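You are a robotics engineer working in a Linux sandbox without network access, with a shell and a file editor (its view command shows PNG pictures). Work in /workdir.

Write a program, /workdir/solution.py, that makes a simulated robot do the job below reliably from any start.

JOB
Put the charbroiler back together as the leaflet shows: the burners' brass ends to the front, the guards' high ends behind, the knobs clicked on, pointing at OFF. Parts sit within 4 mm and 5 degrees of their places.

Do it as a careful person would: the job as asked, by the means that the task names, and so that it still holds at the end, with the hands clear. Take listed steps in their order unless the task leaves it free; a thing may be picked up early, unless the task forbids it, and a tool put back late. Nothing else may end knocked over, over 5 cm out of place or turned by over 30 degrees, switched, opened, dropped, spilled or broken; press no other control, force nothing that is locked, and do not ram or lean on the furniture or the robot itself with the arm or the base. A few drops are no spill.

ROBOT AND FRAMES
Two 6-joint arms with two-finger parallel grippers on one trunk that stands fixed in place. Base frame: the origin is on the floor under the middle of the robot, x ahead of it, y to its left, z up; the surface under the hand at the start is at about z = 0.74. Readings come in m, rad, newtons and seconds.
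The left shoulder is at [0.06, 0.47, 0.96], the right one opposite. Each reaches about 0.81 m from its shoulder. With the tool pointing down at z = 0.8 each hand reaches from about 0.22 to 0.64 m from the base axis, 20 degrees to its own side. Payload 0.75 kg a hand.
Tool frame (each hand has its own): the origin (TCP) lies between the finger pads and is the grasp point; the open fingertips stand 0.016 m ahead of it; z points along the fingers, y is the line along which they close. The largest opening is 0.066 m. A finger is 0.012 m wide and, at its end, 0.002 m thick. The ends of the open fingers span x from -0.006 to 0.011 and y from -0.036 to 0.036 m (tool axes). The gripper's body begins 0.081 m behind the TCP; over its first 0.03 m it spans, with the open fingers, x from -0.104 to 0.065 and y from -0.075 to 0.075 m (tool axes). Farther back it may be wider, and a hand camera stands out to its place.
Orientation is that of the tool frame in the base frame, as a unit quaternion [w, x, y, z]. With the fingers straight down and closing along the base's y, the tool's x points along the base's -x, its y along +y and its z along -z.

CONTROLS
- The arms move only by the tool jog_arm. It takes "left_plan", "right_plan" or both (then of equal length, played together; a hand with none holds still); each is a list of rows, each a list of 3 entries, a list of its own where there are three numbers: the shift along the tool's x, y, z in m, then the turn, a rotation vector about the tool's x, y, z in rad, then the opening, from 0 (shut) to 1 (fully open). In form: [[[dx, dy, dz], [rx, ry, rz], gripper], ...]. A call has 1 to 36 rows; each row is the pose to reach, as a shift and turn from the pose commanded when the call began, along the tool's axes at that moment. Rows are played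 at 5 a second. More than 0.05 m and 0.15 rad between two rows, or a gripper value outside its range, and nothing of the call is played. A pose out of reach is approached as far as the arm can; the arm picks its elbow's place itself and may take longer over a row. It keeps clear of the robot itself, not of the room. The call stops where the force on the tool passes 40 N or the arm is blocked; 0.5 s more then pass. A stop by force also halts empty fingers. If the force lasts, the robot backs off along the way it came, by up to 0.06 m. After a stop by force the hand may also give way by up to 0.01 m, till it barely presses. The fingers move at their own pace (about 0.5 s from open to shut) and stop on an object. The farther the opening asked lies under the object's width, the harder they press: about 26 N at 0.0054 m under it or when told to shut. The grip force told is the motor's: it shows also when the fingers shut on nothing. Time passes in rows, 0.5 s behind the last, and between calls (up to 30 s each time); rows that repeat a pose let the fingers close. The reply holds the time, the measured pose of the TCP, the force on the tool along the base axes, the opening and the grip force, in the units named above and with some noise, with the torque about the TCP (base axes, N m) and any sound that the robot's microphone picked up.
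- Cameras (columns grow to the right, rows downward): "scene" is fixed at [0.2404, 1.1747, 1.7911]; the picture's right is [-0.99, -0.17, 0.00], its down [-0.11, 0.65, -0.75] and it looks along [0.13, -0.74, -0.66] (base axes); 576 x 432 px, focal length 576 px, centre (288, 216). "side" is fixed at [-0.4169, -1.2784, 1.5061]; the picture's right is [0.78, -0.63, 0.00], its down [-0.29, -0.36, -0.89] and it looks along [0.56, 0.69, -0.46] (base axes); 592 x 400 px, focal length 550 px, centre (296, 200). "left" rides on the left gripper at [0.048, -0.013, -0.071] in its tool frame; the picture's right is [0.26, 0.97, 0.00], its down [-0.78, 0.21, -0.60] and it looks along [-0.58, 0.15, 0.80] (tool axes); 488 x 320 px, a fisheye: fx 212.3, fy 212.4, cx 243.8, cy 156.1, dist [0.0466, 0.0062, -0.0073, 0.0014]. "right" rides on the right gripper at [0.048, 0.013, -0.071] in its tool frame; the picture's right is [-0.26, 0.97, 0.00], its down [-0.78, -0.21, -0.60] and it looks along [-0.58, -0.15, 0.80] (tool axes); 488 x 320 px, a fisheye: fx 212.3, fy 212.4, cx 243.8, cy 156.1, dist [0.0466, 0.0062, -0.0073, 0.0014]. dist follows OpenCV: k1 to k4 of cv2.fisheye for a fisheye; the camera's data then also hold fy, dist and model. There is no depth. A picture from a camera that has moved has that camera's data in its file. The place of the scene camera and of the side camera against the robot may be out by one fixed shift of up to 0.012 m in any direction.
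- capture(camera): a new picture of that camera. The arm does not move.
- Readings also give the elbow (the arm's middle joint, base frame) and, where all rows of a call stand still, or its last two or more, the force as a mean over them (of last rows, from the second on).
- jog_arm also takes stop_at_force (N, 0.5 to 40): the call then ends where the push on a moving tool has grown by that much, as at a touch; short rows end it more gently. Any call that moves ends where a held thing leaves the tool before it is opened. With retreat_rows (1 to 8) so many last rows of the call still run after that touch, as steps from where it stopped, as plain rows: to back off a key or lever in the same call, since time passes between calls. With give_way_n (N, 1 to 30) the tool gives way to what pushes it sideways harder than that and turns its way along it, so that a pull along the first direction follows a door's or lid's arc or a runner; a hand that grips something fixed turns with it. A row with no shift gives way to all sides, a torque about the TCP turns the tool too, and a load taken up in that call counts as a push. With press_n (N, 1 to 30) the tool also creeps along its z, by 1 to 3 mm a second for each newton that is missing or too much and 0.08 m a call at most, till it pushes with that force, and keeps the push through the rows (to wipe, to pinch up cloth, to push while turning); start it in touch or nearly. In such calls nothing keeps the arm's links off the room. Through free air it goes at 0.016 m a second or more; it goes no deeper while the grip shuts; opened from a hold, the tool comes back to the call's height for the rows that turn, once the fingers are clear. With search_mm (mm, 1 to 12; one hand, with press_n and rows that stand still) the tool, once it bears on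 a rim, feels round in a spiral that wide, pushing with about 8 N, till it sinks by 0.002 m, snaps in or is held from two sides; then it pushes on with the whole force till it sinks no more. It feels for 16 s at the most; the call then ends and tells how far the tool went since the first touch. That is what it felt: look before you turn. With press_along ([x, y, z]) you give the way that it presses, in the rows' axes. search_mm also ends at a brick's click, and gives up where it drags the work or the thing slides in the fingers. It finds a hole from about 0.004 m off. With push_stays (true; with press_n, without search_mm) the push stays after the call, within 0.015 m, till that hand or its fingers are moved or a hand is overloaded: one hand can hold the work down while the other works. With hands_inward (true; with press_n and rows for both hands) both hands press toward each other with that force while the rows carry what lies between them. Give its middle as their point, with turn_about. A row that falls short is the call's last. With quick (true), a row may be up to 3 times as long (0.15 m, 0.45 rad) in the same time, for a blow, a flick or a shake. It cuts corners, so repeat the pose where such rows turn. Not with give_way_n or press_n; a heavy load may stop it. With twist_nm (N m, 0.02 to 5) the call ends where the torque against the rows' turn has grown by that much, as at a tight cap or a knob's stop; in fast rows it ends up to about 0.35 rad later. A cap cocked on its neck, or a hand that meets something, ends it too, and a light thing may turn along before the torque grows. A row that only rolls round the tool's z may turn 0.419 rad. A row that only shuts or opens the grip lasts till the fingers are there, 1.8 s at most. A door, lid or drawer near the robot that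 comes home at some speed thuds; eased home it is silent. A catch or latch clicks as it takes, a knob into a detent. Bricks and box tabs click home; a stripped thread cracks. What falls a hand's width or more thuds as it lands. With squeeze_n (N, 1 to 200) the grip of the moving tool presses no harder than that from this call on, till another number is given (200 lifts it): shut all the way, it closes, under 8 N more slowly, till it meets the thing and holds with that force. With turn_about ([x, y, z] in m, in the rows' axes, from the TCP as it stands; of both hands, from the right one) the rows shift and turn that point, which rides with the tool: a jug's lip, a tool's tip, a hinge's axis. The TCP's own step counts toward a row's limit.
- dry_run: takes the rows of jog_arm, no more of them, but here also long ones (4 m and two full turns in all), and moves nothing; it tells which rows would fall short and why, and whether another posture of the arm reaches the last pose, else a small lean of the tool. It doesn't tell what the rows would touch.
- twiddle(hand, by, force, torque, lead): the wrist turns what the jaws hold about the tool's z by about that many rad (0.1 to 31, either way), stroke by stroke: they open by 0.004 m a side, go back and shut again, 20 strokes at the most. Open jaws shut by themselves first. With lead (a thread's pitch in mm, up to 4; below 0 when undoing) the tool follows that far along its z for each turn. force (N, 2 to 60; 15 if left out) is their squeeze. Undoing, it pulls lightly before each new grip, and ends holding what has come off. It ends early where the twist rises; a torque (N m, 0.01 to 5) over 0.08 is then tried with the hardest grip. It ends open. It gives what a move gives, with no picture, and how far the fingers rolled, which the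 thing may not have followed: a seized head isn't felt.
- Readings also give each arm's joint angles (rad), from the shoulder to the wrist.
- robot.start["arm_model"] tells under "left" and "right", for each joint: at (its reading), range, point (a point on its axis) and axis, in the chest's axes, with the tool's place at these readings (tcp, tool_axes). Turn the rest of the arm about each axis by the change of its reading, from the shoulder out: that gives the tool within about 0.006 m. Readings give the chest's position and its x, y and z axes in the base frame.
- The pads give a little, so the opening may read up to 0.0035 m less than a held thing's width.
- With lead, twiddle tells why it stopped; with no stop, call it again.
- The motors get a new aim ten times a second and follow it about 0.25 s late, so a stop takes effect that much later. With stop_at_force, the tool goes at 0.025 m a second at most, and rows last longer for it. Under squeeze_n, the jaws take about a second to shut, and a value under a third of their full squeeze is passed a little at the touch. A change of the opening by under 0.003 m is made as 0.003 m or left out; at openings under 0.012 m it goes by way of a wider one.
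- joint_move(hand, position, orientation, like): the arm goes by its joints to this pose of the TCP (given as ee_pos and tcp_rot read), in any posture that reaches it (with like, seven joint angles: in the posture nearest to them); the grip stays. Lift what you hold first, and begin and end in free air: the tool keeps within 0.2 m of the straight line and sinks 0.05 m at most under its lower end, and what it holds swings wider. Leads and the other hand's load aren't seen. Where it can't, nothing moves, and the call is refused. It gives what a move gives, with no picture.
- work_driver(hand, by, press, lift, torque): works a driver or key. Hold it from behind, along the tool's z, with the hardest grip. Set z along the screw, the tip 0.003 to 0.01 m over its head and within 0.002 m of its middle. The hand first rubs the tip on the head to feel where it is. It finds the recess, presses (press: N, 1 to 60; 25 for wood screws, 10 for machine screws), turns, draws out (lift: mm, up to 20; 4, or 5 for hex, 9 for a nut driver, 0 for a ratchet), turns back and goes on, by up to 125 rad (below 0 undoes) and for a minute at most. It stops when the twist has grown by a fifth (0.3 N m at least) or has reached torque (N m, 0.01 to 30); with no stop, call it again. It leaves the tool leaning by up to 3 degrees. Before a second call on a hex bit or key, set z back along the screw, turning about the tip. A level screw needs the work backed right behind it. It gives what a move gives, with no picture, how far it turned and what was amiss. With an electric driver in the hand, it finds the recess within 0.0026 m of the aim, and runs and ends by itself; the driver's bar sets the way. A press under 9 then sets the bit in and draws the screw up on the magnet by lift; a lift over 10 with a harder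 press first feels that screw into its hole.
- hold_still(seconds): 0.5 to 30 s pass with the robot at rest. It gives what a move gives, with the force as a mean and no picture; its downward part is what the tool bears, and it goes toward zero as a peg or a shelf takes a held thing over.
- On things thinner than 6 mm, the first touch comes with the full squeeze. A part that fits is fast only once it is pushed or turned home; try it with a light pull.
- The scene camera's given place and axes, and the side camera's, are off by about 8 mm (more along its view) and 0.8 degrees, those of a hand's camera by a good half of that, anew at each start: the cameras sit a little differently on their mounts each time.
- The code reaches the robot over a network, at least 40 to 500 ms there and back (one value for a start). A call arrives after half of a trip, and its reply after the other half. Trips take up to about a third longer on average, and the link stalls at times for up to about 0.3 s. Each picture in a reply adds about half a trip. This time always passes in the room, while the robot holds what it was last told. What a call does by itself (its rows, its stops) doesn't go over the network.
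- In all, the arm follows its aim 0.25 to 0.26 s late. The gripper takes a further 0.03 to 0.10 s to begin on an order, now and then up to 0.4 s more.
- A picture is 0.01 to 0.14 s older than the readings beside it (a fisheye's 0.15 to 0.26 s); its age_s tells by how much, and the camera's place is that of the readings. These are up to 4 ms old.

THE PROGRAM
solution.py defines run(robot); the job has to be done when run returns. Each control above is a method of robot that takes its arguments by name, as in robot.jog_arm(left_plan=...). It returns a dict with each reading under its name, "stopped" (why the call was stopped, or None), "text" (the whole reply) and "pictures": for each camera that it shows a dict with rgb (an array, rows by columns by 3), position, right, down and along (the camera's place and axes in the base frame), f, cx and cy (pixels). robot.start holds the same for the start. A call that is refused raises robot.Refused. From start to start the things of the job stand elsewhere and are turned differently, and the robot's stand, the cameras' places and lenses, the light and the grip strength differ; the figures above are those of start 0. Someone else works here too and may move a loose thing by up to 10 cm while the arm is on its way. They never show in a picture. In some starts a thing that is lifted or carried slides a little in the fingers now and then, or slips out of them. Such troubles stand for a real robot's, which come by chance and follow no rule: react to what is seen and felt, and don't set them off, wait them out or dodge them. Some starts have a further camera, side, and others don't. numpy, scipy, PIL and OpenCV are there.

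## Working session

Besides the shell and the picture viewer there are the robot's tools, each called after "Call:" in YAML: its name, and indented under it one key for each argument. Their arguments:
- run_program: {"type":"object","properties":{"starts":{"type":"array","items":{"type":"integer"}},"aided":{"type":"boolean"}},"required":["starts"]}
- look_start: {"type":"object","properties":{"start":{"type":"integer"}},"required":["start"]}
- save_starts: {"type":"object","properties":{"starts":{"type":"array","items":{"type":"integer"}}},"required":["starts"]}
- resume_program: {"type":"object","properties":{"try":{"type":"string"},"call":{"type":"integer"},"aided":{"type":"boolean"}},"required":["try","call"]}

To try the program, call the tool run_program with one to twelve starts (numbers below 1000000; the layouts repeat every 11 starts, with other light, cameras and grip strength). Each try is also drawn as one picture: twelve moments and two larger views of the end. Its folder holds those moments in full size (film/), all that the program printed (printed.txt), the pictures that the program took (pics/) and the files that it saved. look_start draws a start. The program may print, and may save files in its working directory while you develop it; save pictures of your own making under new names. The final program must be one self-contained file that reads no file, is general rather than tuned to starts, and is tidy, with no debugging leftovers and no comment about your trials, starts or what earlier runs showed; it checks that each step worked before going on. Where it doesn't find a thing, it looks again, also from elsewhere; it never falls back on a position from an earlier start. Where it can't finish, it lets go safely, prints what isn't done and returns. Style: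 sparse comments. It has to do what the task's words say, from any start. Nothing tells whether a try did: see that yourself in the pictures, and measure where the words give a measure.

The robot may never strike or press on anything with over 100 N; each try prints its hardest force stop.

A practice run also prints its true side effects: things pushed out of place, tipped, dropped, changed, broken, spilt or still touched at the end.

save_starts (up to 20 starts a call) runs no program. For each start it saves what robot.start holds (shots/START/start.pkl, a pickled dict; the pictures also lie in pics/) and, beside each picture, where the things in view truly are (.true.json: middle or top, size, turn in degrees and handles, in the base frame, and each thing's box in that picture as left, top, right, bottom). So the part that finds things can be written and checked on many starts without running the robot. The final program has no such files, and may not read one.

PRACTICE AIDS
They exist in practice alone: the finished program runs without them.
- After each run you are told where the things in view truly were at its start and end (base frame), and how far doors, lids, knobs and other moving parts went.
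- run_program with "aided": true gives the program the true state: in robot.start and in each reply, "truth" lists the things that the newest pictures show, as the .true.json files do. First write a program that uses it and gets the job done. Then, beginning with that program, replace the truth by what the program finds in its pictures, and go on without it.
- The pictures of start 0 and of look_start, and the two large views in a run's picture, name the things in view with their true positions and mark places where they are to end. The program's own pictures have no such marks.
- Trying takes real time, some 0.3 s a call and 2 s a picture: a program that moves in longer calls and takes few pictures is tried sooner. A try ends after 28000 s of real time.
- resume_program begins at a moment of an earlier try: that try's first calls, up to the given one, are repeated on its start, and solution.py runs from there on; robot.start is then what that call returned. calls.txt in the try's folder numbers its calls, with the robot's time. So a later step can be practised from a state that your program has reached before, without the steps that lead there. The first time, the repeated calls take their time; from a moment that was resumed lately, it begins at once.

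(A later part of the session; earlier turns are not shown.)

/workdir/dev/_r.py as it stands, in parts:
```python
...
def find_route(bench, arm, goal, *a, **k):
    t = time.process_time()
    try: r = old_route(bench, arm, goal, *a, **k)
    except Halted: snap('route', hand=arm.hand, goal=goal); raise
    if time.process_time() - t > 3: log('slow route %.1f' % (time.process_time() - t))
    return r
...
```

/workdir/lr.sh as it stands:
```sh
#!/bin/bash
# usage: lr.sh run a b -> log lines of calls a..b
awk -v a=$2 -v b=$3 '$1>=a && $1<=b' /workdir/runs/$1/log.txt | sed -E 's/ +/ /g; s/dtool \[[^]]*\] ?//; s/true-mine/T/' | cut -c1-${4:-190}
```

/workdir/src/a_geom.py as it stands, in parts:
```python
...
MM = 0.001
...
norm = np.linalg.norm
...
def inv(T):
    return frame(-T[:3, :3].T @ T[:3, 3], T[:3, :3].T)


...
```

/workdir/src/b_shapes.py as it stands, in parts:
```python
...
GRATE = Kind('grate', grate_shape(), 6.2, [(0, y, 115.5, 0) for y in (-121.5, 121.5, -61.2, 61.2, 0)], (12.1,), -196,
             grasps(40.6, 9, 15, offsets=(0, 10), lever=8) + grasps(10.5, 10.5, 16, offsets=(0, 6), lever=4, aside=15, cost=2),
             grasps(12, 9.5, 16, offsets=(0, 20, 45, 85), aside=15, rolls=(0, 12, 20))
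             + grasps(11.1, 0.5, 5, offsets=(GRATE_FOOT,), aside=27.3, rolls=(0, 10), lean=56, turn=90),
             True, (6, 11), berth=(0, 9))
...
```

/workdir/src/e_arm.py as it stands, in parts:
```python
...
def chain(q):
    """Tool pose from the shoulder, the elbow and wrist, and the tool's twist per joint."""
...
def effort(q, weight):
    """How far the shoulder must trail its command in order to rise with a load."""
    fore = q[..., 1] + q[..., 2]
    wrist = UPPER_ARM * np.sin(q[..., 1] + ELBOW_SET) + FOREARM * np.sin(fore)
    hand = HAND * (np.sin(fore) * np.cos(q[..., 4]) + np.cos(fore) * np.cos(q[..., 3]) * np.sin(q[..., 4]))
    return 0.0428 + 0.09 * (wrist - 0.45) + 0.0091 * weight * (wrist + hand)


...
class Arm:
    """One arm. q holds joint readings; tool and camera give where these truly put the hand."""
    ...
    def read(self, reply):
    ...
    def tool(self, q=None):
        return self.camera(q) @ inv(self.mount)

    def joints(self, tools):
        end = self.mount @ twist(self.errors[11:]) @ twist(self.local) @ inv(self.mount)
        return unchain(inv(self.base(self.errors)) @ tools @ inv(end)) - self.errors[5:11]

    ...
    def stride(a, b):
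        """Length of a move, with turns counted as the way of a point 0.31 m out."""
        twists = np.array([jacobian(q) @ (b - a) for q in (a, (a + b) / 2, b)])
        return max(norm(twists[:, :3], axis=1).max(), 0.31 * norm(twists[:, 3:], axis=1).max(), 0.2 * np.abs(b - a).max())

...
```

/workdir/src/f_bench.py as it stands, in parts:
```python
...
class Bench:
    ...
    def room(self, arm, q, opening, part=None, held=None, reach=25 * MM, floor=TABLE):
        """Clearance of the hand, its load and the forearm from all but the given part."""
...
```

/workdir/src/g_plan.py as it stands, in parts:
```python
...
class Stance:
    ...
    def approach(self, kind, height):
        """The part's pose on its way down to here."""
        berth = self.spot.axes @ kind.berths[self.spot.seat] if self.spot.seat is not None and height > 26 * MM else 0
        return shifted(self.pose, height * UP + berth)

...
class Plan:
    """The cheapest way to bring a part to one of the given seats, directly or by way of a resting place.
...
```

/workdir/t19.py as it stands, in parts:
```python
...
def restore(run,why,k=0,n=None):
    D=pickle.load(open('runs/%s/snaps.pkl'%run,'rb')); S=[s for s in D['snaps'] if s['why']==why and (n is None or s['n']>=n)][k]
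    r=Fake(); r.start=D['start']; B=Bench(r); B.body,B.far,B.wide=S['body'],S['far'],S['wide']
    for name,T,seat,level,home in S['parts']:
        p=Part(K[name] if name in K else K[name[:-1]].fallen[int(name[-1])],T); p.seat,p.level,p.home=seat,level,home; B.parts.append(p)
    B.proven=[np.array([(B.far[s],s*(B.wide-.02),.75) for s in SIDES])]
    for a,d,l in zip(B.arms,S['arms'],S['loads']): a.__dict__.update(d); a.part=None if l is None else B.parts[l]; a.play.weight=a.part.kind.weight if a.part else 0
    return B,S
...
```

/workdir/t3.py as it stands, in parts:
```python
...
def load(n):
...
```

```bash
cd /workdir; cat src/g_plan.py
```

```text
# ---------------------------------------------------------------- planning

def strain(q):
    """How awkward postures are: stretched out, or near a joint's limit."""
    near = np.maximum(1 - np.minimum(q - LOWEST, HIGHEST - q) / (0.3, 0.2, 0.3, 0.3, 0.45, 0.3), 0)
    stretched = np.maximum(ELBOW_SET + 0.95 - q[..., 2], 0) / 0.4
    return np.where(allowed(q, -0.06), 2 * (near ** 2).sum(-1) + 3 * stretched ** 2, np.inf)


def rolled(angle, height):
    return frame(height * UP) @ frame(R=rx(angle)) @ frame(-height * UP)


class Stance:
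    """One way to have a part at a spot: by which arm and grasp, how wide the fingers open there
    and how far above it the hand moves freely."""

    def __init__(self, spot, pose, arm, grasp, width):
        self.spot, self.pose, self.arm, self.grasp, self.width = spot, pose, arm, grasp, width
        self.opening = self.hover = None
        self.leeway = [0, 0]

    def find_leeway(self, bench):
        """How far the hand has room and strength to pitch its load either way."""
        arm = self.arm
        for k, side in enumerate(SIDES):
            for pitch in side * np.array([1, 2, 3, 4.5, 6]) * DEG:
                q = arm.joints(self.pose @ frame(2 * MM * UP, ry(pitch)) @ self.grasp)
                feasible = allowed(q, 0.04) and (arm.can_lift(q) or abs(pitch) < 2.5 * DEG)
                if not feasible or bench.room(arm, q, self.width, arm.part, reach=MM) < -MM:
                    break
                self.leeway[k] = pitch

    def eased(self, pose):
        """The given pose of the load, but for its roll and any swing that the hand cannot undo."""
        slip = self.grasp @ self.arm.held
        pitch = untwist(inv(self.pose) @ pose @ inv(slip))[4]
        return pose @ frame(R=ry(np.clip(pitch, *self.leeway) - pitch) @ rx(untwist(slip)[3]))

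    def approach(self, kind, height):
        """The part's pose on its way down to here."""
        berth = self.spot.axes @ kind.berths[self.spot.seat] if self.spot.seat is not None and height > 26 * MM else 0
        return shifted(self.pose, height * UP + berth)

    def rate(self, bench, part, slack):
        """Works out opening and hover, and tells how risky the stance is. With slack the hand may graze things."""
        arm, tool, seated = self.arm, self.pose @ self.grasp, self.spot.seat is not None
        postures = arm.joints(np.array([shifted(tool, h * MM * way_out(tool)) for h in (0, 12, 30)]))
        if not allowed(postures).all():
            return np.inf
        margin = 0.5 * MM - slack
        for gap in np.array([2.5, 3.5, 5] if part.kind is GRATE else [2.5, 3.5, 5, 7]) * MM:
            opening, room = min(self.width + 2 * gap, FULL_OPENING), gap
            for k, q in enumerate(postures):
                room = min(room, bench.room(arm, q, opening, part, reach=room) + (2.5 * MM if k == 0 else 0))
                if room <= margin:
                    break
            if room <= margin:
                break
            margin, self.opening = room, opening
        if self.opening is None:
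            return np.inf
        raised = self.pose[2, 3] - self.spot.pose[2, 3]
        need = 6 * MM if seated else bench.gap(carry(self.pose, part.kind.points) + 12 * MM * UP, part, 8 * MM) - 2 * MM
        for hover in (part.kind.gates[0] + 14 * MM - raised if seated else 50 * MM) + np.arange(7) * 12 * MM:
            q = arm.joints(self.approach(part.kind, hover) @ self.grasp)
            if allowed(q) and bench.room(arm, q, self.opening, part, inv(self.grasp), 7 * MM) > need - slack:
                self.hover = hover
                stranded = seated and part.kind is BURNER and effort(postures[0], part.kind.weight) > arm.stall - 0.003
                return (max(4 * MM - margin, 0) / (2 * MM)) ** 2 + 2.5 * stranded
        return np.inf


class Spot:
    """A place where a part may rest, with the cost of each way to lie there, arm and grasp."""

    def __init__(self, bench, weight, pose, ways, grasps, widths, seat=None):
        self.arms, self.pose, self.grasps, self.widths, self.seat = bench.arms, pose, grasps, widths, seat
        self.poses, self.axes = np.array([pose @ T for T, _ in ways]), bench.body[:3, :3]
        tools = self.poses[:, None] @ grasps
        own = np.array([np.broadcast_to(cost, len(grasps)) for _, cost in ways])
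        own = np.where(self.blocked(bench.body, tools), np.inf, own)
        postures = np.stack([arm.joints(tools) for arm in self.arms], 1)
        self.cost = strain(postures) + own[:, None]
        self.least = self.cost.min(0)
        self.postures = np.take_along_axis(postures, self.cost.argmin(0)[None, ..., None], 0)[0]
        self.weak = effort(self.postures, weight) > np.array([[arm.stall - 0.002] for arm in self.arms])
        self.stances = {}

    def leg(self, onward):
        """Costs of carrying the part on from here. An arm too weak to lift it can only reach farther out,
        and has little height for turning it round."""
        change = onward.postures - self.postures
        rise = np.maximum(-change[..., 1], 0)
        stuck = (rise > 0.07) | (self.pose[2, 3] < TABLE + 0.02)
        toil = np.where(stuck, np.inf, 1 + (rise / 0.025) ** 2 + 5 * (np.abs(change[..., 5]) > 2.8))
        return self.least + onward.least + np.where(self.weak, toil, 0)

    @staticmethod
    def blocked(body, tools):
        """A quick test for a hand in the robot's stand or in a side of the firebox."""
        corners = np.c_[HAND_CORNERS, np.ones(len(HAND_CORNERS))].T
        x, y, z = np.moveaxis((tools @ corners)[..., :3, :], -2, 0)
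        stand = (x < STAND[0] + 10 * MM) & (np.abs(y) < STAND[1]) & (z < STAND[2] + 10 * MM)
        x, y, z = np.moveaxis((inv(body) @ tools @ corners)[..., :3, :], -2, 0) / MM
        wall = (np.abs(x) < 135) & (np.abs(y) > INNER - 2) & (np.abs(y) < OUTER + 2) & (z < WALL_TOP + 2)
        return (stand | wall).any(-1)

    def stance(self, bench, part, slack, arm, grasp):
        """The best stance for an arm and grasp, or None if checking it has changed its cost."""
        key = self.cost[:, arm, grasp].argmin(), arm, grasp
        if key not in self.stances:
            self.stances[key] = Stance(self, self.poses[key[0]], self.arms[arm], self.grasps[grasp], self.widths[grasp])
            risk = self.stances[key].rate(bench, part, slack)
            if risk:
                self.cost[key] += risk
                self.least[arm, grasp] = self.cost[:, arm, grasp].min()
                return None
        return self.stances[key]


class Plan:
    """The cheapest way to bring a part to one of the given seats, directly or by way of a resting place.
    Without seats, the cheapest way to set it down."""
    RELAY, LIMIT = 2.5, 25

    def __init__(self, bench, part, seats, slack=0.0):
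        self.bench, self.part = bench, part
        kind, arms = part.kind, bench.arms
        holder = next((arm for arm in arms if arm.part is part), None)
        grasps, widths, costs = kind.grasps, kind.widths, kind.grasp_costs
        if holder:
            grasps, widths = np.array([inv(holder.held), *grasps]), np.r_[holder.width, widths]
            costs = np.r_[0, costs]
        shunned = {False: np.zeros((len(arms), len(grasps))), True: np.zeros((len(arms), len(grasps)))}
        for arm, grasp, seating in part.spoilt:
            alike = norm((grasps - grasp)[:, :3] / (0.5, 0.5, 0.5, 20 * MM), axis=(1, 2)) < 1
            for key in shunned if seating is None else [seating]:
                shunned[key][arms.index(arm)] += 3 * alike
        spot = lambda pose, ways, seat=None: Spot(bench, kind.weight, pose, ways, grasps, widths, seat)
        touch = carry(kind.grasps[len(kind.grasps) // 2], FINGERTIP)[2] + 4 * MM
        start = spot(part.pose, [(rolled(t, touch), self.tilt_cost(t, widths)) for t in kind.tilts])
        if holder:
            start.least[:] = np.inf
            start.least[arms.index(holder), 0] = 0
            start.postures[:], start.weak[:] = holder.q, not holder.can_lift(holder.q)
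        ends = [spot(bench.body @ kind.seats[k], self.ways_in(grasps), k) for k in seats]
        relays = [spot(pose, [(np.eye(4), self.RELAY / 2 + cost)]) for pose, cost in self.shelves() if kind.upright is kind]
        if holder and part.home is not None:
            relays.append(spot(part.home, [(np.eye(4), self.RELAY)]))
        routes = [(start, end) for end in ends or relays] + [(start, relay, end) for relay in relays for end in ends]
        self.cost, self.steps = np.inf, []
        queue = [(0, k) for k in range(len(routes))]
        while queue:
            spots = routes[queue[0][1]]
            legs = [a.leg(b) + costs + shunned[b.seat is not None] for a, b in zip(spots, spots[1:])]
            cost = sum(leg.min() for leg in legs)
            if cost > self.LIMIT + 6 * slack / MM:
                heapq.heappop(queue)
            elif cost > queue[0][0]:
                heapq.heapreplace(queue, (cost, queue[0][1]))
            else:
                choices = [np.unravel_index(leg.argmin(), leg.shape) for leg in legs]
                wanted = [(s, c) for k, c in enumerate(choices) for s in spots[k:k + 2]][bool(holder):]
                if all(s.stance(bench, part, slack, *c) for s, c in wanted[::-1]):
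                    self.cost, self.steps = cost, [s.stance(bench, part, slack, *c) for s, c in wanted]
                    break

    @staticmethod
    def tilt_cost(tilt, widths):
        return np.where(widths * abs(tilt) > 13 * MM, np.inf, (tilt * (widths + 40 * MM) / (11 * MM)) ** 2)

    def ways_in(self, grasps):
        """Ways to lie over a seat when let go. A knob is best pushed on by an upright hand."""
        kind, ways = self.part.kind, []
        for turn, (roll, shift, height) in itertools.product(kind.turns, kind.askew):
            T = frame((0, shift, 0), rx(roll)) @ turn
            cost = (roll / (9 * DEG)) ** 2 + (height / (10 * MM)) ** 2 + (height > 7 * MM) + (kind is KNOB) * 16 * grasps[:, 2, 0] ** 2
            ways.append((shifted(T, (height - carry(T, kind.shape.corners)[:, 2].min()) * UP), cost))
        return ways

    def shelves(self):
        kind = self.part.kind
        places = both_ways((50,) if kind is KNOB else (0, 35, 70))
        for y, yaw in itertools.product(places, range(0, 360, 90) if kind is KNOB else (90, 270)):
            pose = self.bench.body @ flat(kind.shelf, y * MM, yaw * DEG, LEDGE * MM)
            if self.bench.gap(carry(pose, kind.points) + 4 * MM * UP, self.part, 4 * MM) > 2 * MM:
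                yield pose, (y / 70) ** 2 / 2


class Rake:
    """A way to draw a part that lies too far off or too near. Lengthwise it is gripped, if the hand reaches so far.
    Sideways the fingertips are set behind an edge of it: open ones keep it straight, shut ones reach farther."""
    OPEN = [(56 * MM, 0, offset) for offset in (0, -15, 15)]
    SHUT = [(0, yaw, offset) for offset in (0, -40, 40, -80, 80) for yaw in (0, -20, 20)]

    def __init__(self, bench, part, berth):
        self.bench, self.part, start = bench, part, part.pose
        self.arm = min(bench.arms, key=lambda arm: norm(arm.shoulder - start[:3, 3]))
        self.spare, self.need = min(self.gap(start) - MM, berth), self.awkward(start)
        swinging = part.kind is GRATE and (self.need > 0.15 or start[0, 3] < 0.26 or berth < 0)
        sideways = [self.across, self.swing] if swinging else [self.across]
        if any(draw(start) for draw in sideways[::-1 if part.balks % 2 else 1]):
            return
        for draw, length in itertools.product(sideways, sorted(both_ways(range(3, 37, 3)), key=abs)):
            way = [start @ frame((0.01 * k * np.sign(length), 0, 0)) for k in range(abs(length) + 1)]
            near = self.awkward(way[-1]) < min(0.02, self.need - 0.01)
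            if all(map(self.free, way)) and (near or draw(way[-1])) and self.tow(way):
                return
        self.tools = []

    def gap(self, place):
        return self.bench.gap(carry(place, self.part.kind.points) + 2 * MM * UP, self.part, 14 * MM)

    def free(self, place):
        aside = np.abs(np.array([place[1, 3], self.part.pose[1, 3]]) - self.bench.body[1, 3])
        return aside[0] < max(aside[1] + 0.01, 0.55) and self.gap(place) > self.spare

    def awkward(self, place):
        easy = 0.42 if self.part.kind is GRATE else 0.55
        return max(norm((place[:3, 3] - self.arm.shoulder)[:2]) - easy, 0) + max(0.31 - place[0, 3], 0)

    def extended(self, start, step, count=60):
        """The places that repeating a step leads through, as long as they are free and ever handier."""
        way = [start]
        while len(way) < count and self.awkward(way[-1] @ step) < self.awkward(way[-1]) and self.free(way[-1] @ step):
            way.append(way[-1] @ step)
        return way

    def swing(self, start):
        """Draws one end of a grate round the other by its tab, which holds however far the fingers lean."""
        holds, least, self.opening = GRATE.tows, np.inf, GRATE.tow_opening
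        for end, side, flip in itertools.product(SIDES, repeat=3):
            pivot = frame((-end * GRATE_FOOT * MM, 0, 0))
            way = self.extended(start, pivot @ frame(R=rz(side * 3 * DEG)) @ inv(pivot), 18)[:-2]
            if len(way) > 10 and self.awkward(way[-1]) < self.need - 0.025 and self.gap(way[-1]) > 13 * MM:
                tabs = holds[(end * holds[:, 0, 3] > 0) & (flip * holds[:, 0, 1] > 0.9)]
                cost, tools = self.follow(self.sampled(way), tabs, self.opening)
                if cost + 100 * self.awkward(way[-1]) < least:
                    least = cost + 100 * self.awkward(way[-1])
                    self.places, self.tools, self.gripping = self.sampled(way), tools, True
        return least < np.inf

    @staticmethod
    def sampled(way):
        return np.array(way[:-1:3] + way[-1:])

    def clear(self, q, opening):
        return self.bench.room(self.arm, q, opening, self.part, reach=3 * MM, floor=TABLE - 4 * MM) > 2.5 * MM

    def tow(self, way):
        kind, places = self.part.kind, self.sampled(way)
        holds, opening = kind.tows, kind.tow_opening
        levers = (holds @ PADS)[:, 0, 3] * (0.3 + abs(unit((way[-1] - way[0])[:3, 3]) @ way[0][:3, 1]))
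        costs = np.mean([strain(self.arm.joints(place @ holds)) for place in places], 0)
        costs += 3 * (1 + holds[:, 2, 2]) + (levers / 0.04) ** 2 + 9 * Spot.blocked(self.bench.body, way[0] @ holds)
        order = np.argsort(costs + (2 + 8 * self.part.balks) * holds[:, 2, 1] ** 2)
        for k in order[costs[order] < 7][:350]:
            tools = places @ holds[k]
            if all(self.clear(q, opening) for q in self.arm.joints(tools)):
                # Slanted fingers ride up on the part unless they bear down a little.
                tools[1:, 2, 3] -= 9 * MM * abs(holds[k, 2, 1])
                self.places, self.tools, self.opening, self.gripping = places, list(tools), opening, True
                return True
        return False

    def across(self, start):
        ways = []
        for side, slant in itertools.product(SIDES, both_ways((0, 15, 30))):
            way = self.extended(start, frame(rz(slant * DEG) @ (0, side * 0.01, 0)))
            if self.awkward(way[-1]) < min(0.06, self.need - 0.01):
                ways.append((self.awkward(way[-1]) + abs(slant) / 3000, side, way))
        ways.sort(key=lambda w: w[0])
        hooking = self.part.kind is RADIANT
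        return (any(self.tow(way[:count]) for count in ((40,) if hooking else (40, 22, 15, 9)) for _, _, way in ways)
                or hooking and any(self.choose(way, side, self.OPEN) for _, side, way in ways)
                or hooking and any(self.choose(way[:6], side, self.SHUT) for _, side, way in ways))

    def choose(self, way, side, styles):
        self.places, self.gripping = self.sampled(way), False
        for self.opening, yaw, offset in styles:
            hooks = [frame((offset * MM, 0, 0)) @ self.hooks(side, self.opening, yaw + turn) for turn in (90, 270)]
            self.tools = min((self.follow(self.places, poses, self.opening) for poses in hooks), key=lambda f: f[0])[1]
            if self.tools:
                return True
        return False

    def hooks(self, side, opening, yaw):
        """Tool poses with the fingertips just behind the part, one for each lean."""
        shape, fingers, poses = self.part.kind.shape, np.vstack(fingers_at(opening, FINGER_EDGES)), []
        for lean in range(-45, 46, 3):
            R = rz(yaw * DEG) @ ry(lean * DEG) @ DOWN
            x, y, z = R @ fingers[fingers[:, 2] > 14.5 * MM].T
            pose = frame((-x.mean(), -side * (shape.high[1] + 3.5 * MM + (y * side).max()), 5 * MM - z.min()), R)
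            if shape.distance(carry(pose, np.vstack([*fingers_at(opening), PALM_POINTS]))).min() > -4 * MM:
                poses.append(pose)
        return np.array(poses)

    def follow(self, places, hooks, opening):
        total, tools = 0, []
        for place in places:
            postures = self.arm.joints(place @ hooks)
            costs = strain(postures) + 40 * (1 + hooks[:, 2, 2])
            k = next((k for k in np.argsort(costs) if costs[k] < np.inf and self.clear(postures[k], opening)), None)
            if k is None:
                return np.inf, []
            total, tools = total + costs[k] / len(places), tools + [place @ hooks[k]]
        return total, tools


def find_route(bench, arm, goal, margin=20 * MM):
    """Joint angles that take the hand and its load to the goal, up and over what is in the way."""
    room = lambda q, reach: bench.room(arm, q, arm.opening, arm.part, arm.held, reach)
    stop = lambda q: (q, arm.tool(q)[:3, 3], room(q, margin) - 1.5 * MM)

    def free(a, b, widening=0.15):
        length = arm.stride(a[0], b[0])
        if b[0][1] < a[0][1] - 0.004 and not (arm.can_lift(a[0]) and arm.can_lift(b[0])):
            return False
        spans = [(0, length)]
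        for low, high in spans:
            middle = (low + high) / 2
            q = a[0] + (b[0] - a[0]) * middle / max(length, MM)
            place = arm.tool(q)[:3, 3]
            need = min(margin, *(least + widening * norm(place - p) for _, p, least in (a, b)))
            spare = room(q, need + 30 * MM) - need
            if spare < 0:
                return False
            step = max(spare, 5 * MM)
            spans += [span for span in ((low, middle - step), (middle + step, high)) if span[0] < span[1]]
        return True

    def ladder(q, climbing):
        rungs = [stop(q)]
        for _ in range(8):
            last, tool = rungs[-1][0], shifted(arm.tool(rungs[-1][0]), 30 * MM * UP)
            wrist = tool[:3, 3] - HAND * tool[:3, 2] - arm.shoulder
            q = arm.joints(shifted(tool, -unit(wrist) * max(norm(wrist) - 0.585, 0)))
            if (q[1] < last[1]) == climbing and not (arm.can_lift(last) and arm.can_lift(q)):
                q = with_shoulder(last, last[1], 30 * MM)
            rung = stop(q)
            if not allowed(q, 0.1) or not 0.01 < np.abs(q - last).max() < 1 or rung[2] < min(rungs[0][2], 4 * MM):
                break
            if not (free(rungs[-1], rung, 0) if climbing else free(rung, rungs[-1], 0)):
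                break
            rungs.append(rung)
        return rungs

    def drawn_in(q):
        return stop(np.r_[q[0], 0.1, 1.4, q[3:]])

    if goal[1] < arm.q[1] and not arm.can_lift(arm.q):
        goal = with_shoulder(goal, arm.q[1], 0)
    if free(stop(arm.q), stop(goal)):
        return [goal]
    out, back = ladder(arm.q, True), ladder(goal, False)
    pairs = sorted(itertools.product(range(len(out)), range(len(back))), key=sum)
    for shares in ((), (0.5,), (0, 1)):
        for i, j in pairs:
            hubs = [drawn_in(out[i][0] + (back[j][0] - out[i][0]) * share) for share in shares]
            stops = [out[i], *hubs, back[j]]
            if all(hub[2] > 0.8 * margin for hub in hubs) and all(map(free, stops, stops[1:])):
                # Stopping twice at a corner keeps the arm from cutting it.
                return [q for q, _, _ in out[1:i + 1] + stops[i == 0:] + back[:j + 1][::-1]]
    if margin > 10 * MM:
        return find_route(bench, arm, goal, margin / 2)
    rng = np.random.default_rng(int(1e4 * norm(arm.q)))
    for _ in range(400):
        i, j = rng.integers(len(out)), rng.integers(len(back))
        shares = np.clip(rng.uniform(-0.5, 1.5, 6), 0, 1)
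        hub = stop(out[i][0] + (back[j][0] - out[i][0]) * shares + rng.normal(0, (0.2, 0, 0.1, 0, 0.15, 0)))
        if allowed(hub[0]) and hub[2] > 0.8 * margin and free(out[i], hub) and free(hub, back[j]):
            return [q for q, _, _ in out[1:i + 1] + [hub, hub] + back[:j + 1][::-1]]
    raise Halted(f'the {arm.hand} arm has no clear way')


def viewpoints(bench, arm, part):
    """Postures near the present one, first those from which the camera would place a part's ends best."""
    tool, shape, rated = arm.tool(), part.kind.shape, []
    pic = Picture(bench.robot.start['pictures'][arm.hand])
    bench.hide_fingers(pic, arm)
    axes = rz(yaw_of(tool))
    ends = np.vstack([adjoint(frame(-end))[:3] for end in part.kind.ends(np.eye(4))])
    for away, aside, up, tip in itertools.product((0, 60, 120), (0, -70, 70), (0, 50), (0, -15, 15)):
        q = arm.joints(shifted(tool, axes @ (away, aside, up) * MM) @ frame(R=ry(tip * DEG)))
        if allowed(q, -0.05) and bench.room(arm, q, arm.opening) > 12 * MM:
            into = inv(arm.camera(q))
            edges = Edges(pic, shape, into @ part.pose, [(BODY, into @ bench.body)], spacing=8)
            if len(edges) > 15:
                info = edges.J.T @ (edges.J * edges.weights(0, np.full(len(edges), 0.3), 1)[:, None])
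                doubt = np.trace(ends @ np.linalg.inv(info + np.linalg.inv(spread(5, 3))) @ ends.T) ** 0.5
                rated.append((doubt / MM + 0.1 * strain(q) + arm.stride(arm.q, q), q))
    return spaced(arm, rated)


def side_views(bench, arm, part, yaws, leans, distances):
    """Postures from which the camera sees a part's whole length from the side. Earlier values are preferred."""
    target, rated = carry(part.pose, (part.kind.shape.low + part.kind.shape.high) / 2), []
    for (i, yaw), (j, lean), (k, distance) in itertools.product(*map(enumerate, (yaws, leans, distances))):
        turn = rz(yaw * arm.side * DEG)
        R = turn @ ry(-lean * DEG) @ DOWN
        camera = target + distance * turn @ ry(-(lean + 12) * DEG) @ UP
        q = arm.joints(frame(camera - R @ arm.mount[:3, 3], R))
        if allowed(q) and bench.room(arm, q, FULL_OPENING) > 20 * MM:
            rated.append((strain(q) + 0.5 * i + j + 0.6 * k, q))
    return spaced(arm, rated)


def spaced(arm, rated):
    chosen = []
    for _, q in sorted(rated, key=lambda r: r[0]):
        if all(norm(arm.camera(q)[:3, 3] - arm.camera(other)[:3, 3]) > 55 * MM for other in chosen):
            chosen.append(q)
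    return chosen or [arm.q]
```

```bash
cd /workdir; sed -n 1,94p src/b_shapes.py; ./lr.sh 048_start90 470 495 200 | grep -v creep
```

```text
# ---------------------------------------------------------------- the charbroiler, its parts and the hand
# The body's frame lies on the table under the firebox with x to the back. A part's frame lies
# under its middle, with x along it (to the back when it is in place).

PITCH, INNER, OUTER, LEDGE, STEM, WALL_TOP = 100.5, 151.2, 166.4, 79.5, -232.2, 157.7
STEPS = ((85.5, 49.3), (101.8, 81.6), (113.0, 115.5), (123.9, 127.6), (135.2, 0))
SIDES, ROWS, GRATE_FOOT = (-1, 1), (-PITCH, PITCH, 0), 116.5


def body_shape():
    under, end, plate, panel = 12.3, 135.2, -140.9, -191.2
    solids = [box(-85.5, 85.5, -INNER, INNER, under, 29.8), box(end, 136.5, -172.7, 172.7, under, 229.8),
              box(plate, -end, -OUTER, OUTER, under, 99.8), box(panel, plate, -OUTER, OUTER, under, 59.7),
              box(-260.8, panel, -OUTER, OUTER, under, LEDGE)]
    for s in SIDES:
        solids += [box(-end, end, s * INNER, s * OUTER, under, WALL_TOP),
                   box(panel, plate, s * 102.5, s * OUTER, 59.7, LEDGE),
                   box(plate, -end, s * INNER, s * OUTER, 99.8, 169.8)]
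        solids += [box(s * x, s * far, -INNER, INNER, under, z) for (x, z), (far, _) in zip(STEPS, STEPS[1:])]
        for y, t in itertools.product(ROWS, SIDES):
            solids += [box(s * 86.4, s * 101.8, y + t * 13.7, y + t * 21.2, 49.3, 59.7),
                       box(s * 103.5, s * 113.0, y + t * 27.8, y + t * 35.4, 81.6, 88.1)]
    solids += [prism(2, LEDGE, 90.3, circle(STEM, y, 3.5, 16)) for y in ROWS]
    return Shape([(v, 'steel') for v in solids])


def patch(x0, x1, y, z):
    return np.array([(x0, -y, z), (x1, -y, z), (x1, y, z), (x0, y, z)])


def burner_shape():
    solids = [(box(-100, -50.8, -11.4, 11.4, 0, 23), 'brass'), (box(80.5, 100.2, -11.6, 11.6, 0, 23.1), 'iron'),
              (prism(0, -50.8, 80.5, circle(0, 12, 11.9)), 'iron')]
    ports = [(patch(x - 1.4, x + 1.4, 1.4, 24), 'white') for x in range(-40, 69, 9)]
    return Shape(solids, [(patch(-88.7, -64.3, 6, 23), 'iron')] + ports)


def radiant_shape():
    return Shape([(prism(0, -111, 111, [(0, 26.9), (-26.1, 11.4), (-26.1, 0), (26.1, 0), (26.1, 11.4)]), 'copper')])


def grate_shape():
    bar = np.array([(9.8, 1.8), (20.3, 1.8), (20.3, 20.6), (18.5, 23.5), (11.6, 23.5), (9.8, 20.6)])
    solids = [prism(0, -122, 122, bar * (s, 1)) for s in SIDES] + [box(-4, 4, -9.8, 9.8, 1.2, 8)]
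    return Shape([(v, 'iron') for v in solids + [box(s * 110.9, s * 122, -28.8, 28.8, 0, 10) for s in SIDES]])


def guard_shape():
    end = 133.5
    solids = [box(-end, end, s * 12, s * 10.5, 0, 13.9) for s in SIDES] + [box(-end, end, -12, 12, 13.9, 15.4)]
    solids += [prism(1, -1.1, 1.1, [(-end, 15.4), (end, 15.4), (end, 82.2), (28.9, 82.2), (-end, 34.7)])]
    return Shape([(v, 'steel') for v in solids])


def trough_shape():
    solids = [box(-100, 100, s * 20, s * 22, 0, 40) for s in SIDES] + [box(s * 98, s * 100, -20, 20, 0, 40) for s in SIDES]
    return Shape([(v, 'steel') for v in solids + [box(-98, 98, -20, 20, 0, 2)]])


def knob_shape():
    disc = np.array([(*p, z) for r, z in ((18.8, 0), (17.0, 14.9)) for p in circle(0, 0, r, 24)])
    return Shape([(disc, 'iron'), (box(-16.4, 16.4, -5.4, 5.4, 14.9, 30.6), 'iron')],
                 [(patch(1, 15.5, 1.6, 30.6), 'white')], step=MM)


def finger_solids(side, opening=0.0):
    """One finger in the tool's frame, in mm."""
    layers = ((15.0, -0.9, 9.0, 0.0, 2.1), (-40.0, -20.8, 19.8, 5.54, 26.4), (-57.5, -27.1, 19.8, 7.3, 28.0))
    wedge = np.array([(x, y, z) for z, x0, x1, y0, y1 in layers for x in (x0, x1) for y in (y0, y1)])
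    solids = wedge, prism(1, 7.8, 26.6, circle(18.1, -50.5, 9.8, 24)), box(-18.3, 22.5, 7.8, 28.5, -81, -57.5)
    return [((v + (0, opening / 2, 0)) * (1, side, 1), 'iron') for v in solids]


def thinned(P, cell):
    return P[np.unique(np.floor(P / cell).astype(int), axis=0, return_index=True)[1]]


def skin(x0, x1, y0, y1, z0, z1, step=12):
    """Points on the faces of a box, in metres."""
    axes = [np.linspace(a, b, int((b - a) / step) + 2) for a, b in ((x0, x1), (y0, y1), (z0, z1))]
    P = np.array(list(itertools.product(*axes)))
    return P[((P == (x0, y0, z0)) | (P == (x1, y1, z1))).any(1)] * MM


FULL_OPENING = 0.066
FINGERTIP = np.array([4, 0, 15]) * MM
PADS = frame(FINGERTIP - (0, 0, 6 * MM))
OPEN_FINGERS = Shape(finger_solids(-1, 66) + finger_solids(1, 66), step=0.5 * MM, outline_only=True)
FINGER_EDGES = Shape(finger_solids(1)).P
FINGER_POINTS = thinned(FINGER_EDGES, 5 * MM)
PALM_POINTS = np.vstack([skin(-24, 20, -75, 75, -104, -75), skin(-106, -55, -23, 23, -140, -100, 18),
                         skin(38, 66, -24, 24, -92, -70, 18), skin(-38, 38, -38, 38, -200, -110, 30)])
 477 look body n595 s0.53 
 477 measure grate True n550 s0.36 d [ 3.7 -2.2 4. -0.4 -0.3 -0.1] T [-4.5 1.4 -3.3] yaw 0.1
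 479 look body n330 s0.56 
 479 measure grate True n722 s0.38 d [ 1.9 -1.8 3.3 -1. -0.9 -0.4] T [-2.6 0.9 -2.5] yaw 0.4
 479 MISSEATED grate [ 1.9 -1.8 3.3 -1. -0.9 -0.4] T [-2.6 0.9 -2.5] yaw 0.4
 479 PLAN grate [ 568. -145. 859.] cost 3.6 0.2s seat 0 r p32 r0 o0 w10 t-0 z0 op5.0 h50 | r p32 r0 o0 w10 t0 z0 op5.0 h26
 482 look body n788 s0.56 
 482 measure grate True n688 s0.44 d [-1.5 1.6 -0.9 1.3 -0.2 0.6] T [-1.1 -0.4 -1.5] yaw -0.3
 484 look body n552 s0.49 
 484 measure grate True n633 s0.44 d [-0.6 0.2 -0.3 0.4 -0.2 0. ] T [-0.4 -0.5 -1.3] yaw -0.3
 490 fingers 0.0 -> 10.8 F29 moved [ 0.3 -0. 0.1 0.1 -0. 0.1]
 493 look body n612 s0.53 | load s0.48/12 d[-0.3 -0.1 0.6 0.1 1.1 -0.1] T [-0.9 -0. -0.8] yaw -0.2
 493 PLAN grate [ 569. -148. 906.] cost 1.2 0.1s seat 0 r p30 r0 o1 w10 t0 z0 op5.0 h26
 494 !! jog_arm stopped in row 9 (right hand): the held thing left the tool; the commanded pose is now the measured one right joints allow a turn about the tool's z of: [5.411, -0.698] / stopped in ro
 494 TROUBLE a grate slipped out of the fingers
```

```bash
cd /workdir; grep -h MISSEATED runs/04[1-8]_start*/log.txt | grep -v guard | sed -E 's/ +/ /g' | cut -c1-120; cat t15.py; ./lr.sh 048_start90 495 516 60 | grep look | cut -d' ' -f2 | tr '\n' ' '; python3 - <<'E'
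import pickle
D=pickle.load(open('/workdir/runs/048_start90/dump.pkl','rb'))
print([t for t in D[-1]['truth'] if 'grate' in t['name']][0])
E
```

```text
 434 MISSEATED radiant [ 0.4 -1.8 3.2 0.6 0.8 0.6] true-mine [ 0.3 0.4 -3.2] yaw -0.6
 734 MISSEATED grate [-0.3 2.6 2.2 0.5 0.7 0.7] true-mine [ 1. -0.6 -1.5] yaw -0.7
 879 MISSEATED trough [ 4.4 -2.3 7.8 4.6 -5.5 -0.8] true-mine [-0.8 2.2 2.7] yaw 0.1
 901 MISSEATED trough [ 2.6 0. 9.8 -1.6 -6.3 -1.5] true-mine [1.3 1.3 0.6] yaw 1.5
 479 MISSEATED grate [ 1.9 -1.8 3.3 -1. -0.9 -0.4] true-mine [-2.6 0.9 -2.5] yaw 0.4
 868 MISSEATED trough [ 9.4 -4.2 8.3 -2.5 -5.9 -0.6] true-mine [-2.2 1.6 2.1] yaw 0.5
exec(open('off.py').read())
import sys
K={k.name:k for k in KINDS}; K.update({k.name+str(i):g for k in KINDS for i,g in enumerate(k.fallen)})
def get(run,n):
    return next(d for d in pickle.load(open('runs/%s/dump.pkl'%run,'rb')) if d['n']==n)
def panel(d,gamma=0.6,s=1.5,overlay=True):
    pic=Picture(d['raw']); im=(255*(pic.rgb/255)**gamma).astype(np.uint8); im=cv2.resize(im,None,fx=s,fy=s,interpolation=cv2.INTER_CUBIC)
    if overlay:
      for i,(k,T,seat) in enumerate(d['parts']):
        if norm(T[:3,3]-d['camera'][:3,3])>.3: continue
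        E=Edges(pic,K[k].shape,inv(d['camera'])@T,spacing=7)
        for u in E.uv: cv2.circle(im,tuple(int(x) for x in ((u+.5)*s-.5).round()),1,(0,255,0) if i==d['load'] else (0,200,255),-1)
    cv2.putText(im,str(d['n']),(5,20),0,.7,(255,255,0),2)
    return im
if __name__=='__main__':
    ims=[panel(get(*(a.split(':')[0],int(a.split(':')[1])))) for a in sys.argv[1:]]
    if len(ims)%2: ims.append(0*ims[0])
    cv2.imwrite('view/a.png',np.vstack([np.hstack(ims[i:i+2]) for i in range(0,len(ims),2)])[...,::-1])
499 501 505 507 511 513 515 {'name': 'cast iron grate', 'centre': [0.542, 0.01, 0.847], 'size': [0.058, 0.244, 0.024], 'yaw': 133.0, 'tilt': 49, 'foot_top_z': [0.77, 0.923]}
```

```bash
cd /workdir; python3 t15.py 048_start90:499 048_start90:501 048_start90:505 048_start90:511
```

```text
(no output)
```

View /workdir/view/a.png

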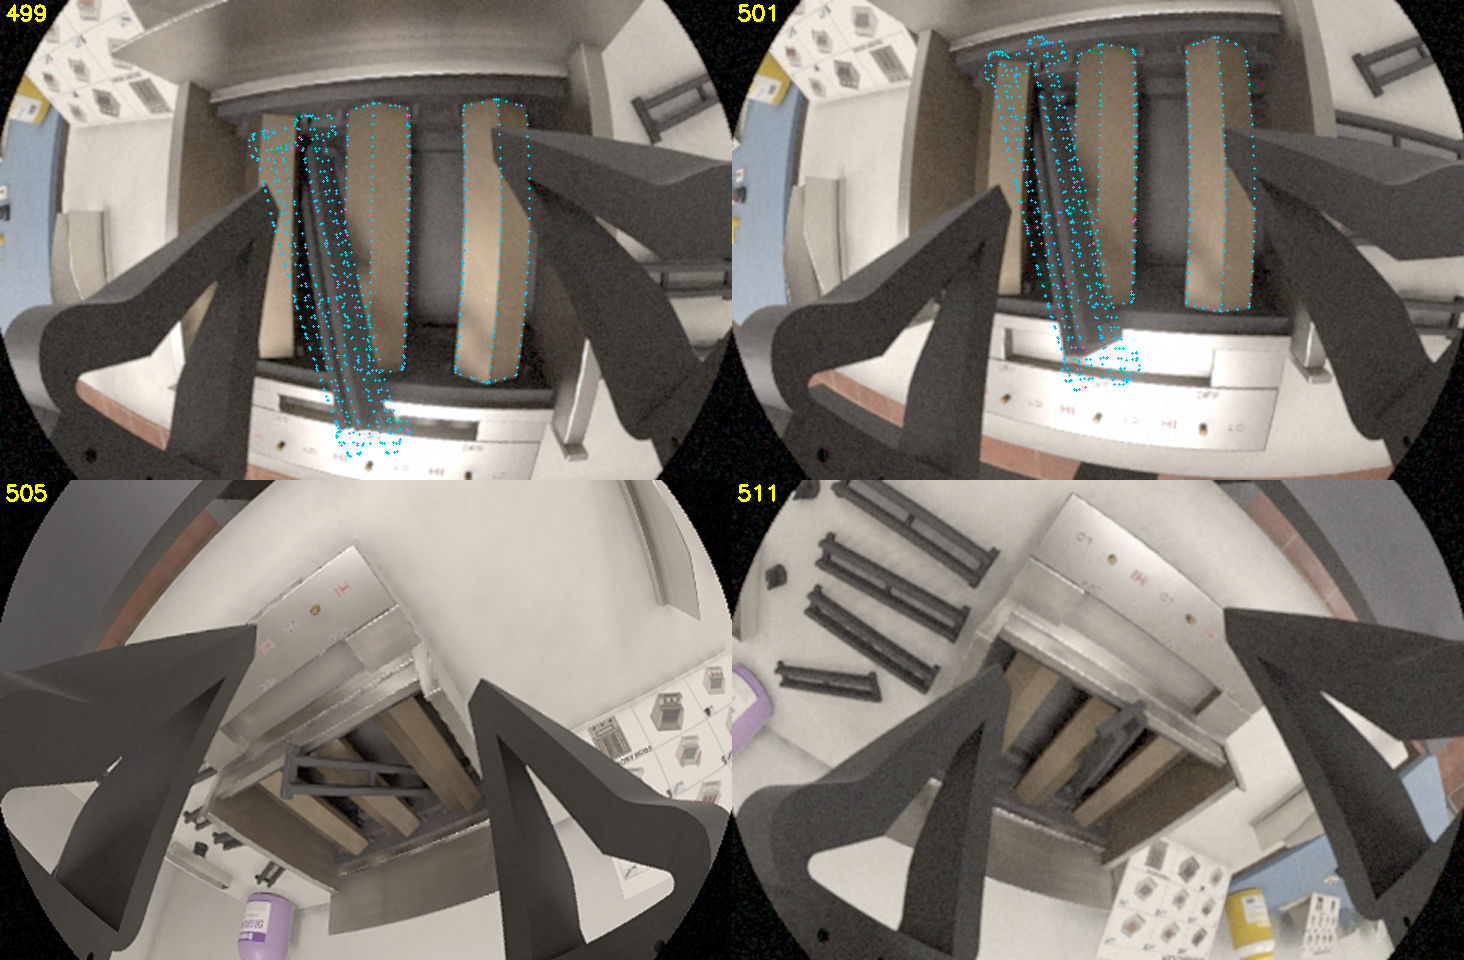

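```bash
cd /workdir; cat t19.py | head -30; cat > t68.py <<'E'
exec(open('t19.py').read().split("if __name__=='__main__':")[0])
import glob
np.set_printoptions(precision=0,suppress=True,linewidth=200)
R=[]
for f in sorted(glob.glob('runs/04[48]_start*/moves.pkl')):
    for m in pickle.load(open(f,'rb')):
        if m['load'] and m['pace']>.02:
            side=1 if m['hand']=='left' else -1; Q=np.vstack([m['q0'],m['path']])
            qs=np.vstack([np.linspace(a,b,12) for a,b in zip(Q,Q[1:])])
            P=np.array([(chain(q)[0]@m['held'])[:3,3]+(0.06,.47*side,.96) for q in qs])
            L=norm(np.diff(P,axis=0),axis=1).sum(); S=sum(Arm.stride(a,b) for a,b in zip(Q,Q[1:]))
            R.append((m['load'],f[5:16],m['n'],L/MM,norm(P[-1]-P[0])/MM,P[:,2].max()/MM,S/MM,P[0]/MM,P[-1]/MM,Arm.stride(Q[0],Q[-1])/MM))
for k in ('burner','radiant','grate','guard','trough','knob'):
    r=[x for x in R if x[0]==k]; print(k,len(r),'len',np.percentile([x[3] for x in r],[10,50,90]),'straight',np.percentile([x[4] for x in r],[10,50,90]),'top',np.percentile([x[5] for x in r],[10,50,90,100]),'stride',np.percentile([x[6] for x in r],[10,50,90]))
for x in sorted(R,key=lambda x:x[4]-x[3])[:25]: print(*x[:3],'len %.0f straight %.0f top %.0f stride %.0f'%x[3:7],x[7],x[8],'%.0f'%x[9])
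E
python3 t68.py
```

```text
exec(open('t3.py').read().split("if __name__")[0])
def restore(run,why,k=0,n=None):
    D=pickle.load(open('runs/%s/snaps.pkl'%run,'rb')); S=[s for s in D['snaps'] if s['why']==why and (n is None or s['n']>=n)][k]
    r=Fake(); r.start=D['start']; B=Bench(r); B.body,B.far,B.wide=S['body'],S['far'],S['wide']
    for name,T,seat,level,home in S['parts']:
        p=Part(K[name] if name in K else K[name[:-1]].fallen[int(name[-1])],T); p.seat,p.level,p.home=seat,level,home; B.parts.append(p)
    B.proven=[np.array([(B.far[s],s*(B.wide-.02),.75) for s in SIDES])]
    for a,d,l in zip(B.arms,S['arms'],S['loads']): a.__dict__.update(d); a.part=None if l is None else B.parts[l]; a.play.weight=a.part.kind.weight if a.part else 0
    return B,S
def parts_room(B,arm,q):
    tool,fingers=arm.tool(q),np.vstack(fingers_at(arm.opening))
    G=[carry(tool,fingers),carry(tool,PALM_POINTS),arm.forearm(q)]+([carry(tool@arm.held,arm.part.kind.points)] if arm.part else [])
    return np.array([[B.bounds(P),B.gap(P,arm.part,.1)] for P in G]).ravel()/MM
if __name__=='__main__':
    np.set_printoptions(precision=2,suppress=True,linewidth=200)
    B,S=restore(sys.argv[1],'route'); arm=B.arms[HANDS.index(S['hand'])]
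    for q in (arm.q,S['goal']):
        tool=arm.tool(q)
        for height in np.arange(0,9)*30*MM:
            raised = shifted(tool, height * UP)
            wrist = raised[:3, 3] - HAND * raised[:3, 2] - arm.shoulder
            rung = arm.joints(shifted(raised, -unit(wrist) * max(norm(wrist) - 0.585, 0)))
            print(rung,arm.tool(rung)[:3,3],parts_room(B,arm,rung).round())
burner 112 len [338. 467. 628.] straight [215. 295. 373.] top [ 904.  940.  995. 1112.] stride [ 537.  666. 1305.]
radiant 98 len [324. 564. 720.] straight [201. 252. 419.] top [ 929.  961. 1068. 1092.] stride [ 582.  712. 1797.]
grate 135 len [357. 566. 748.] straight [197. 332. 399.] top [ 942.  989. 1075. 1110.] stride [ 614.  858. 1956.]
guard 81 len [ 18. 464. 930.] straight [ 18. 277. 614.] top [ 938.  992. 1048. 1074.] stride [  45.  571. 1662.]
trough 21 len [  15. 1046. 1079.] straight [ 15. 651. 669.] top [ 866. 1059. 1092. 1095.] stride [  41. 1000. 1082.]
knob 62 len [ 95. 882. 988.] straight [ 72. 553. 626.] top [ 877. 1027. 1080. 1089.] stride [ 518.  943. 1115.]
grate 044_start86 649 len 964 straight 506 top 1110 stride 2122 [ 572. -367.  792.] [322.  66. 870.] 1632
trough 048_start91 851 len 1084 straight 654 top 1095 stride 1037 [ 669. -588.  786.] [349. -21. 855.] 638
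trough 044_start77 847 len 1079 straight 650 top 1092 stride 1042 [ 543. -745.  788.] [ 348. -128.  852.] 680
trough 044_start80 813 len 1084 straight 654 top 1095 stride 1033 [ 670. -587.  790.] [348. -21. 855.] 638
trough 048_start88 879 len 1079 straight 651 top 1091 stride 1045 [ 545. -745.  787.] [ 348. -128.  851.] 682
radiant 048_start98 386 len 735 straight 308 top 1083 stride 1971 [578. 281. 801.] [521. -14. 867.] 1520
radiant 044_start82 328 len 767 straight 340 top 1083 stride 1057 [589. 348. 789.] [516.  26. 873.] 613
radiant 048_start91 394 len 770 straight 345 top 1090 stride 1050 [568. 293. 784.] [512. -34. 876.] 702
radiant 044_start87 360 len 734 straight 309 top 1082 stride 1971 [576. 281. 794.] [521. -14. 867.] 1520
grate 048_start95 669 len 733 straight 311 top 1091 stride 2378 [ 480. -409.  795.] [ 569. -123.  881.] 1861
knob 048_start88 982 len 1066 straight 646 top 1063 stride 1121 [ 329. -672.  790.] [292. -30. 845.] 874
grate 048_start92 516 len 641 straight 222 top 1047 stride 836 [376. -63. 865.] [570.  45. 880.] 605
knob 044_start77 924 len 1062 straight 646 top 1062 stride 1116 [ 330. -672.  789.] [291. -29. 845.] 874
knob 044_start83 874 len 993 straight 578 top 1089 stride 1659 [ 237. -520.  786.] [294.  48. 875.] 1340
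burner 044_start79 127 len 785 straight 370 top 1112 stride 1391 [466. 318. 791.] [355. -26. 872.] 1116
grate 044_start84 736 len 722 straight 307 top 1086 stride 2374 [ 489. -406.  793.] [ 570. -123.  880.] 1863
knob 048_start88 1008 len 984 straight 569 top 1085 stride 1037 [ 540. -639.  791.] [ 291. -130.  845.] 676
grate 044_start80 668 len 735 straight 324 top 1074 stride 2328 [ 569. -328.  792.] [521. -21. 883.] 1890
knob 048_start89 832 len 940 straight 532 top 1085 stride 964 [ 450. -584.  793.] [291. -79. 846.] 605
trough 048_start98 904 len 1051 straight 651 top 1074 stride 1000 [ 525. -651.  788.] [353. -27. 851.] 659
trough 044_start78 770 len 1073 straight 672 top 1061 stride 1095 [ 629. -686.  788.] [349. -78. 851.] 748
grate 048_start95 583 len 790 straight 390 top 1073 stride 1971 [ 486. -440.  793.] [569. -70. 880.] 1548
trough 048_start89 750 len 1069 straight 669 top 1061 stride 1093 [ 633. -682.  792.] [350. -79. 851.] 745
trough 048_start97 768 len 1068 straight 669 top 1074 stride 1082 [ 673. -549.  795.] [347.  32. 854.] 707
radiant 048_start92 340 len 645 straight 246 top 1077 stride 1040 [614. 266. 797.] [570.  33. 867.] 709
```

```bash
cd /workdir; cat > t69.py <<'E'
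exec(open('t19.py').read().split("if __name__=='__main__':")[0])
np.set_printoptions(precision=2,suppress=True,linewidth=200)
B,S=restore('048_start90','advance',0,493); arm=B.arms[1]
st=Plan(B,arm.part,[0,1]).steps[0]; goal=arm.joints(st.approach(GRATE,st.hover)@inv(arm.held))
print(S['n'],arm.q,goal,arm.stall,effort(arm.q,6.2),effort(goal,6.2),st.spot.seat)
print((arm.tool()@arm.held)[:3,3],(arm.tool(goal)@arm.held)[:3,3])
for q in find_route(B,arm,goal): print(q,(arm.tool(q)@arm.held)[:3,3],B.room(arm,q,arm.opening,arm.part,arm.held,.03)/MM)
t=time.time()
for _ in range(50): B.room(arm,goal,arm.opening,arm.part,arm.held,.05)
print((time.time()-t)/50); t=time.time()
for _ in range(50): arm.tool(goal)
print((time.time()-t)/50); t=time.time()
for _ in range(50): arm.stride(arm.q,goal)
print((time.time()-t)/50)
E
OMP_NUM_THREADS=1 python3 t69.py; sed -n 1,75p src/a_geom.py
```

```text
493 [ 0.73  0.74  0.95 -0.43  1.16 -2.4 ] [ 0.73  0.73  1.07 -0.43  0.99 -2.32] 0.071 0.08538856803167834 0.08497808566703044 0
[ 0.57 -0.15  0.91] [ 0.57 -0.14  0.88]
[ 0.73  0.74  0.85 -0.41  1.25 -2.45] [ 0.57 -0.15  0.94] 11.083711555105124
[ 0.99  0.74  0.9  -0.43  0.88 -2.34] [0.5  0.04 0.95] 30.0
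[ 0.99  0.74  0.9  -0.43  0.88 -2.34] [0.5  0.04 0.95] 30.0
[ 0.73  0.74  1.04 -0.43  1.01 -2.33] [ 0.57 -0.14  0.88] 10.538644732533742
0.010635910034179687
0.00011740207672119141
0.0003355741500854492
"""Reassembles the charbroiler: burners, radiants, grates, guards, trough, knobs."""
import copy
import heapq
import itertools

import cv2
import numpy as np
from scipy.ndimage import gaussian_filter1d
from scipy.spatial import ConvexHull
from scipy.spatial.transform import Rotation

MM = 0.001
DEG = np.pi / 180
TABLE = 0.74
STAND = (0.172, 0.62, 0.845)
HANDS = ('left', 'right')
UP = np.array([0, 0, 1.0])
DOWN = np.diag([-1.0, 1.0, -1.0])
norm = np.linalg.norm


# ---------------------------------------------------------------- rigid motions

def rot(v):
    return cv2.Rodrigues(np.asarray(v, float))[0]


def rx(a):
    c, s = np.cos(a), np.sin(a)
    return np.array([[1, 0, 0], [0, c, -s], [0, s, c]])


def ry(a):
    c, s = np.cos(a), np.sin(a)
    return np.array([[c, 0, s], [0, 1, 0], [-s, 0, c]])


def rz(a):
    c, s = np.cos(a), np.sin(a)
    return np.array([[c, -s, 0], [s, c, 0], [0, 0, 1]])


def frame(p=(0, 0, 0), R=np.eye(3)):
    T = np.eye(4)
    T[:3, :3], T[:3, 3] = R, p
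    return T


def inv(T):
    return frame(-T[:3, :3].T @ T[:3, 3], T[:3, :3].T)


def flat(x, y, yaw, z=TABLE):
    return frame((x, y, z), rz(yaw))


def shifted(T, d):
    return frame(T[:3, 3] + d, T[:3, :3])


def twist(d):
    return frame(d[:3], rot(d[3:]))


def untwist(T):
    return np.r_[T[:3, 3], Rotation.from_matrix(T[:3, :3]).as_rotvec()]


def adjoint(T):
    R, (x, y, z) = T[:3, :3], T[:3, 3]
    return np.block([[R, np.array([[0, -z, y], [z, 0, -x], [-y, x, 0]]) @ R], [np.zeros((3, 3)), R]])


def carry(T, P):
    return P @ T[:3, :3].T + T[:3, 3]
```

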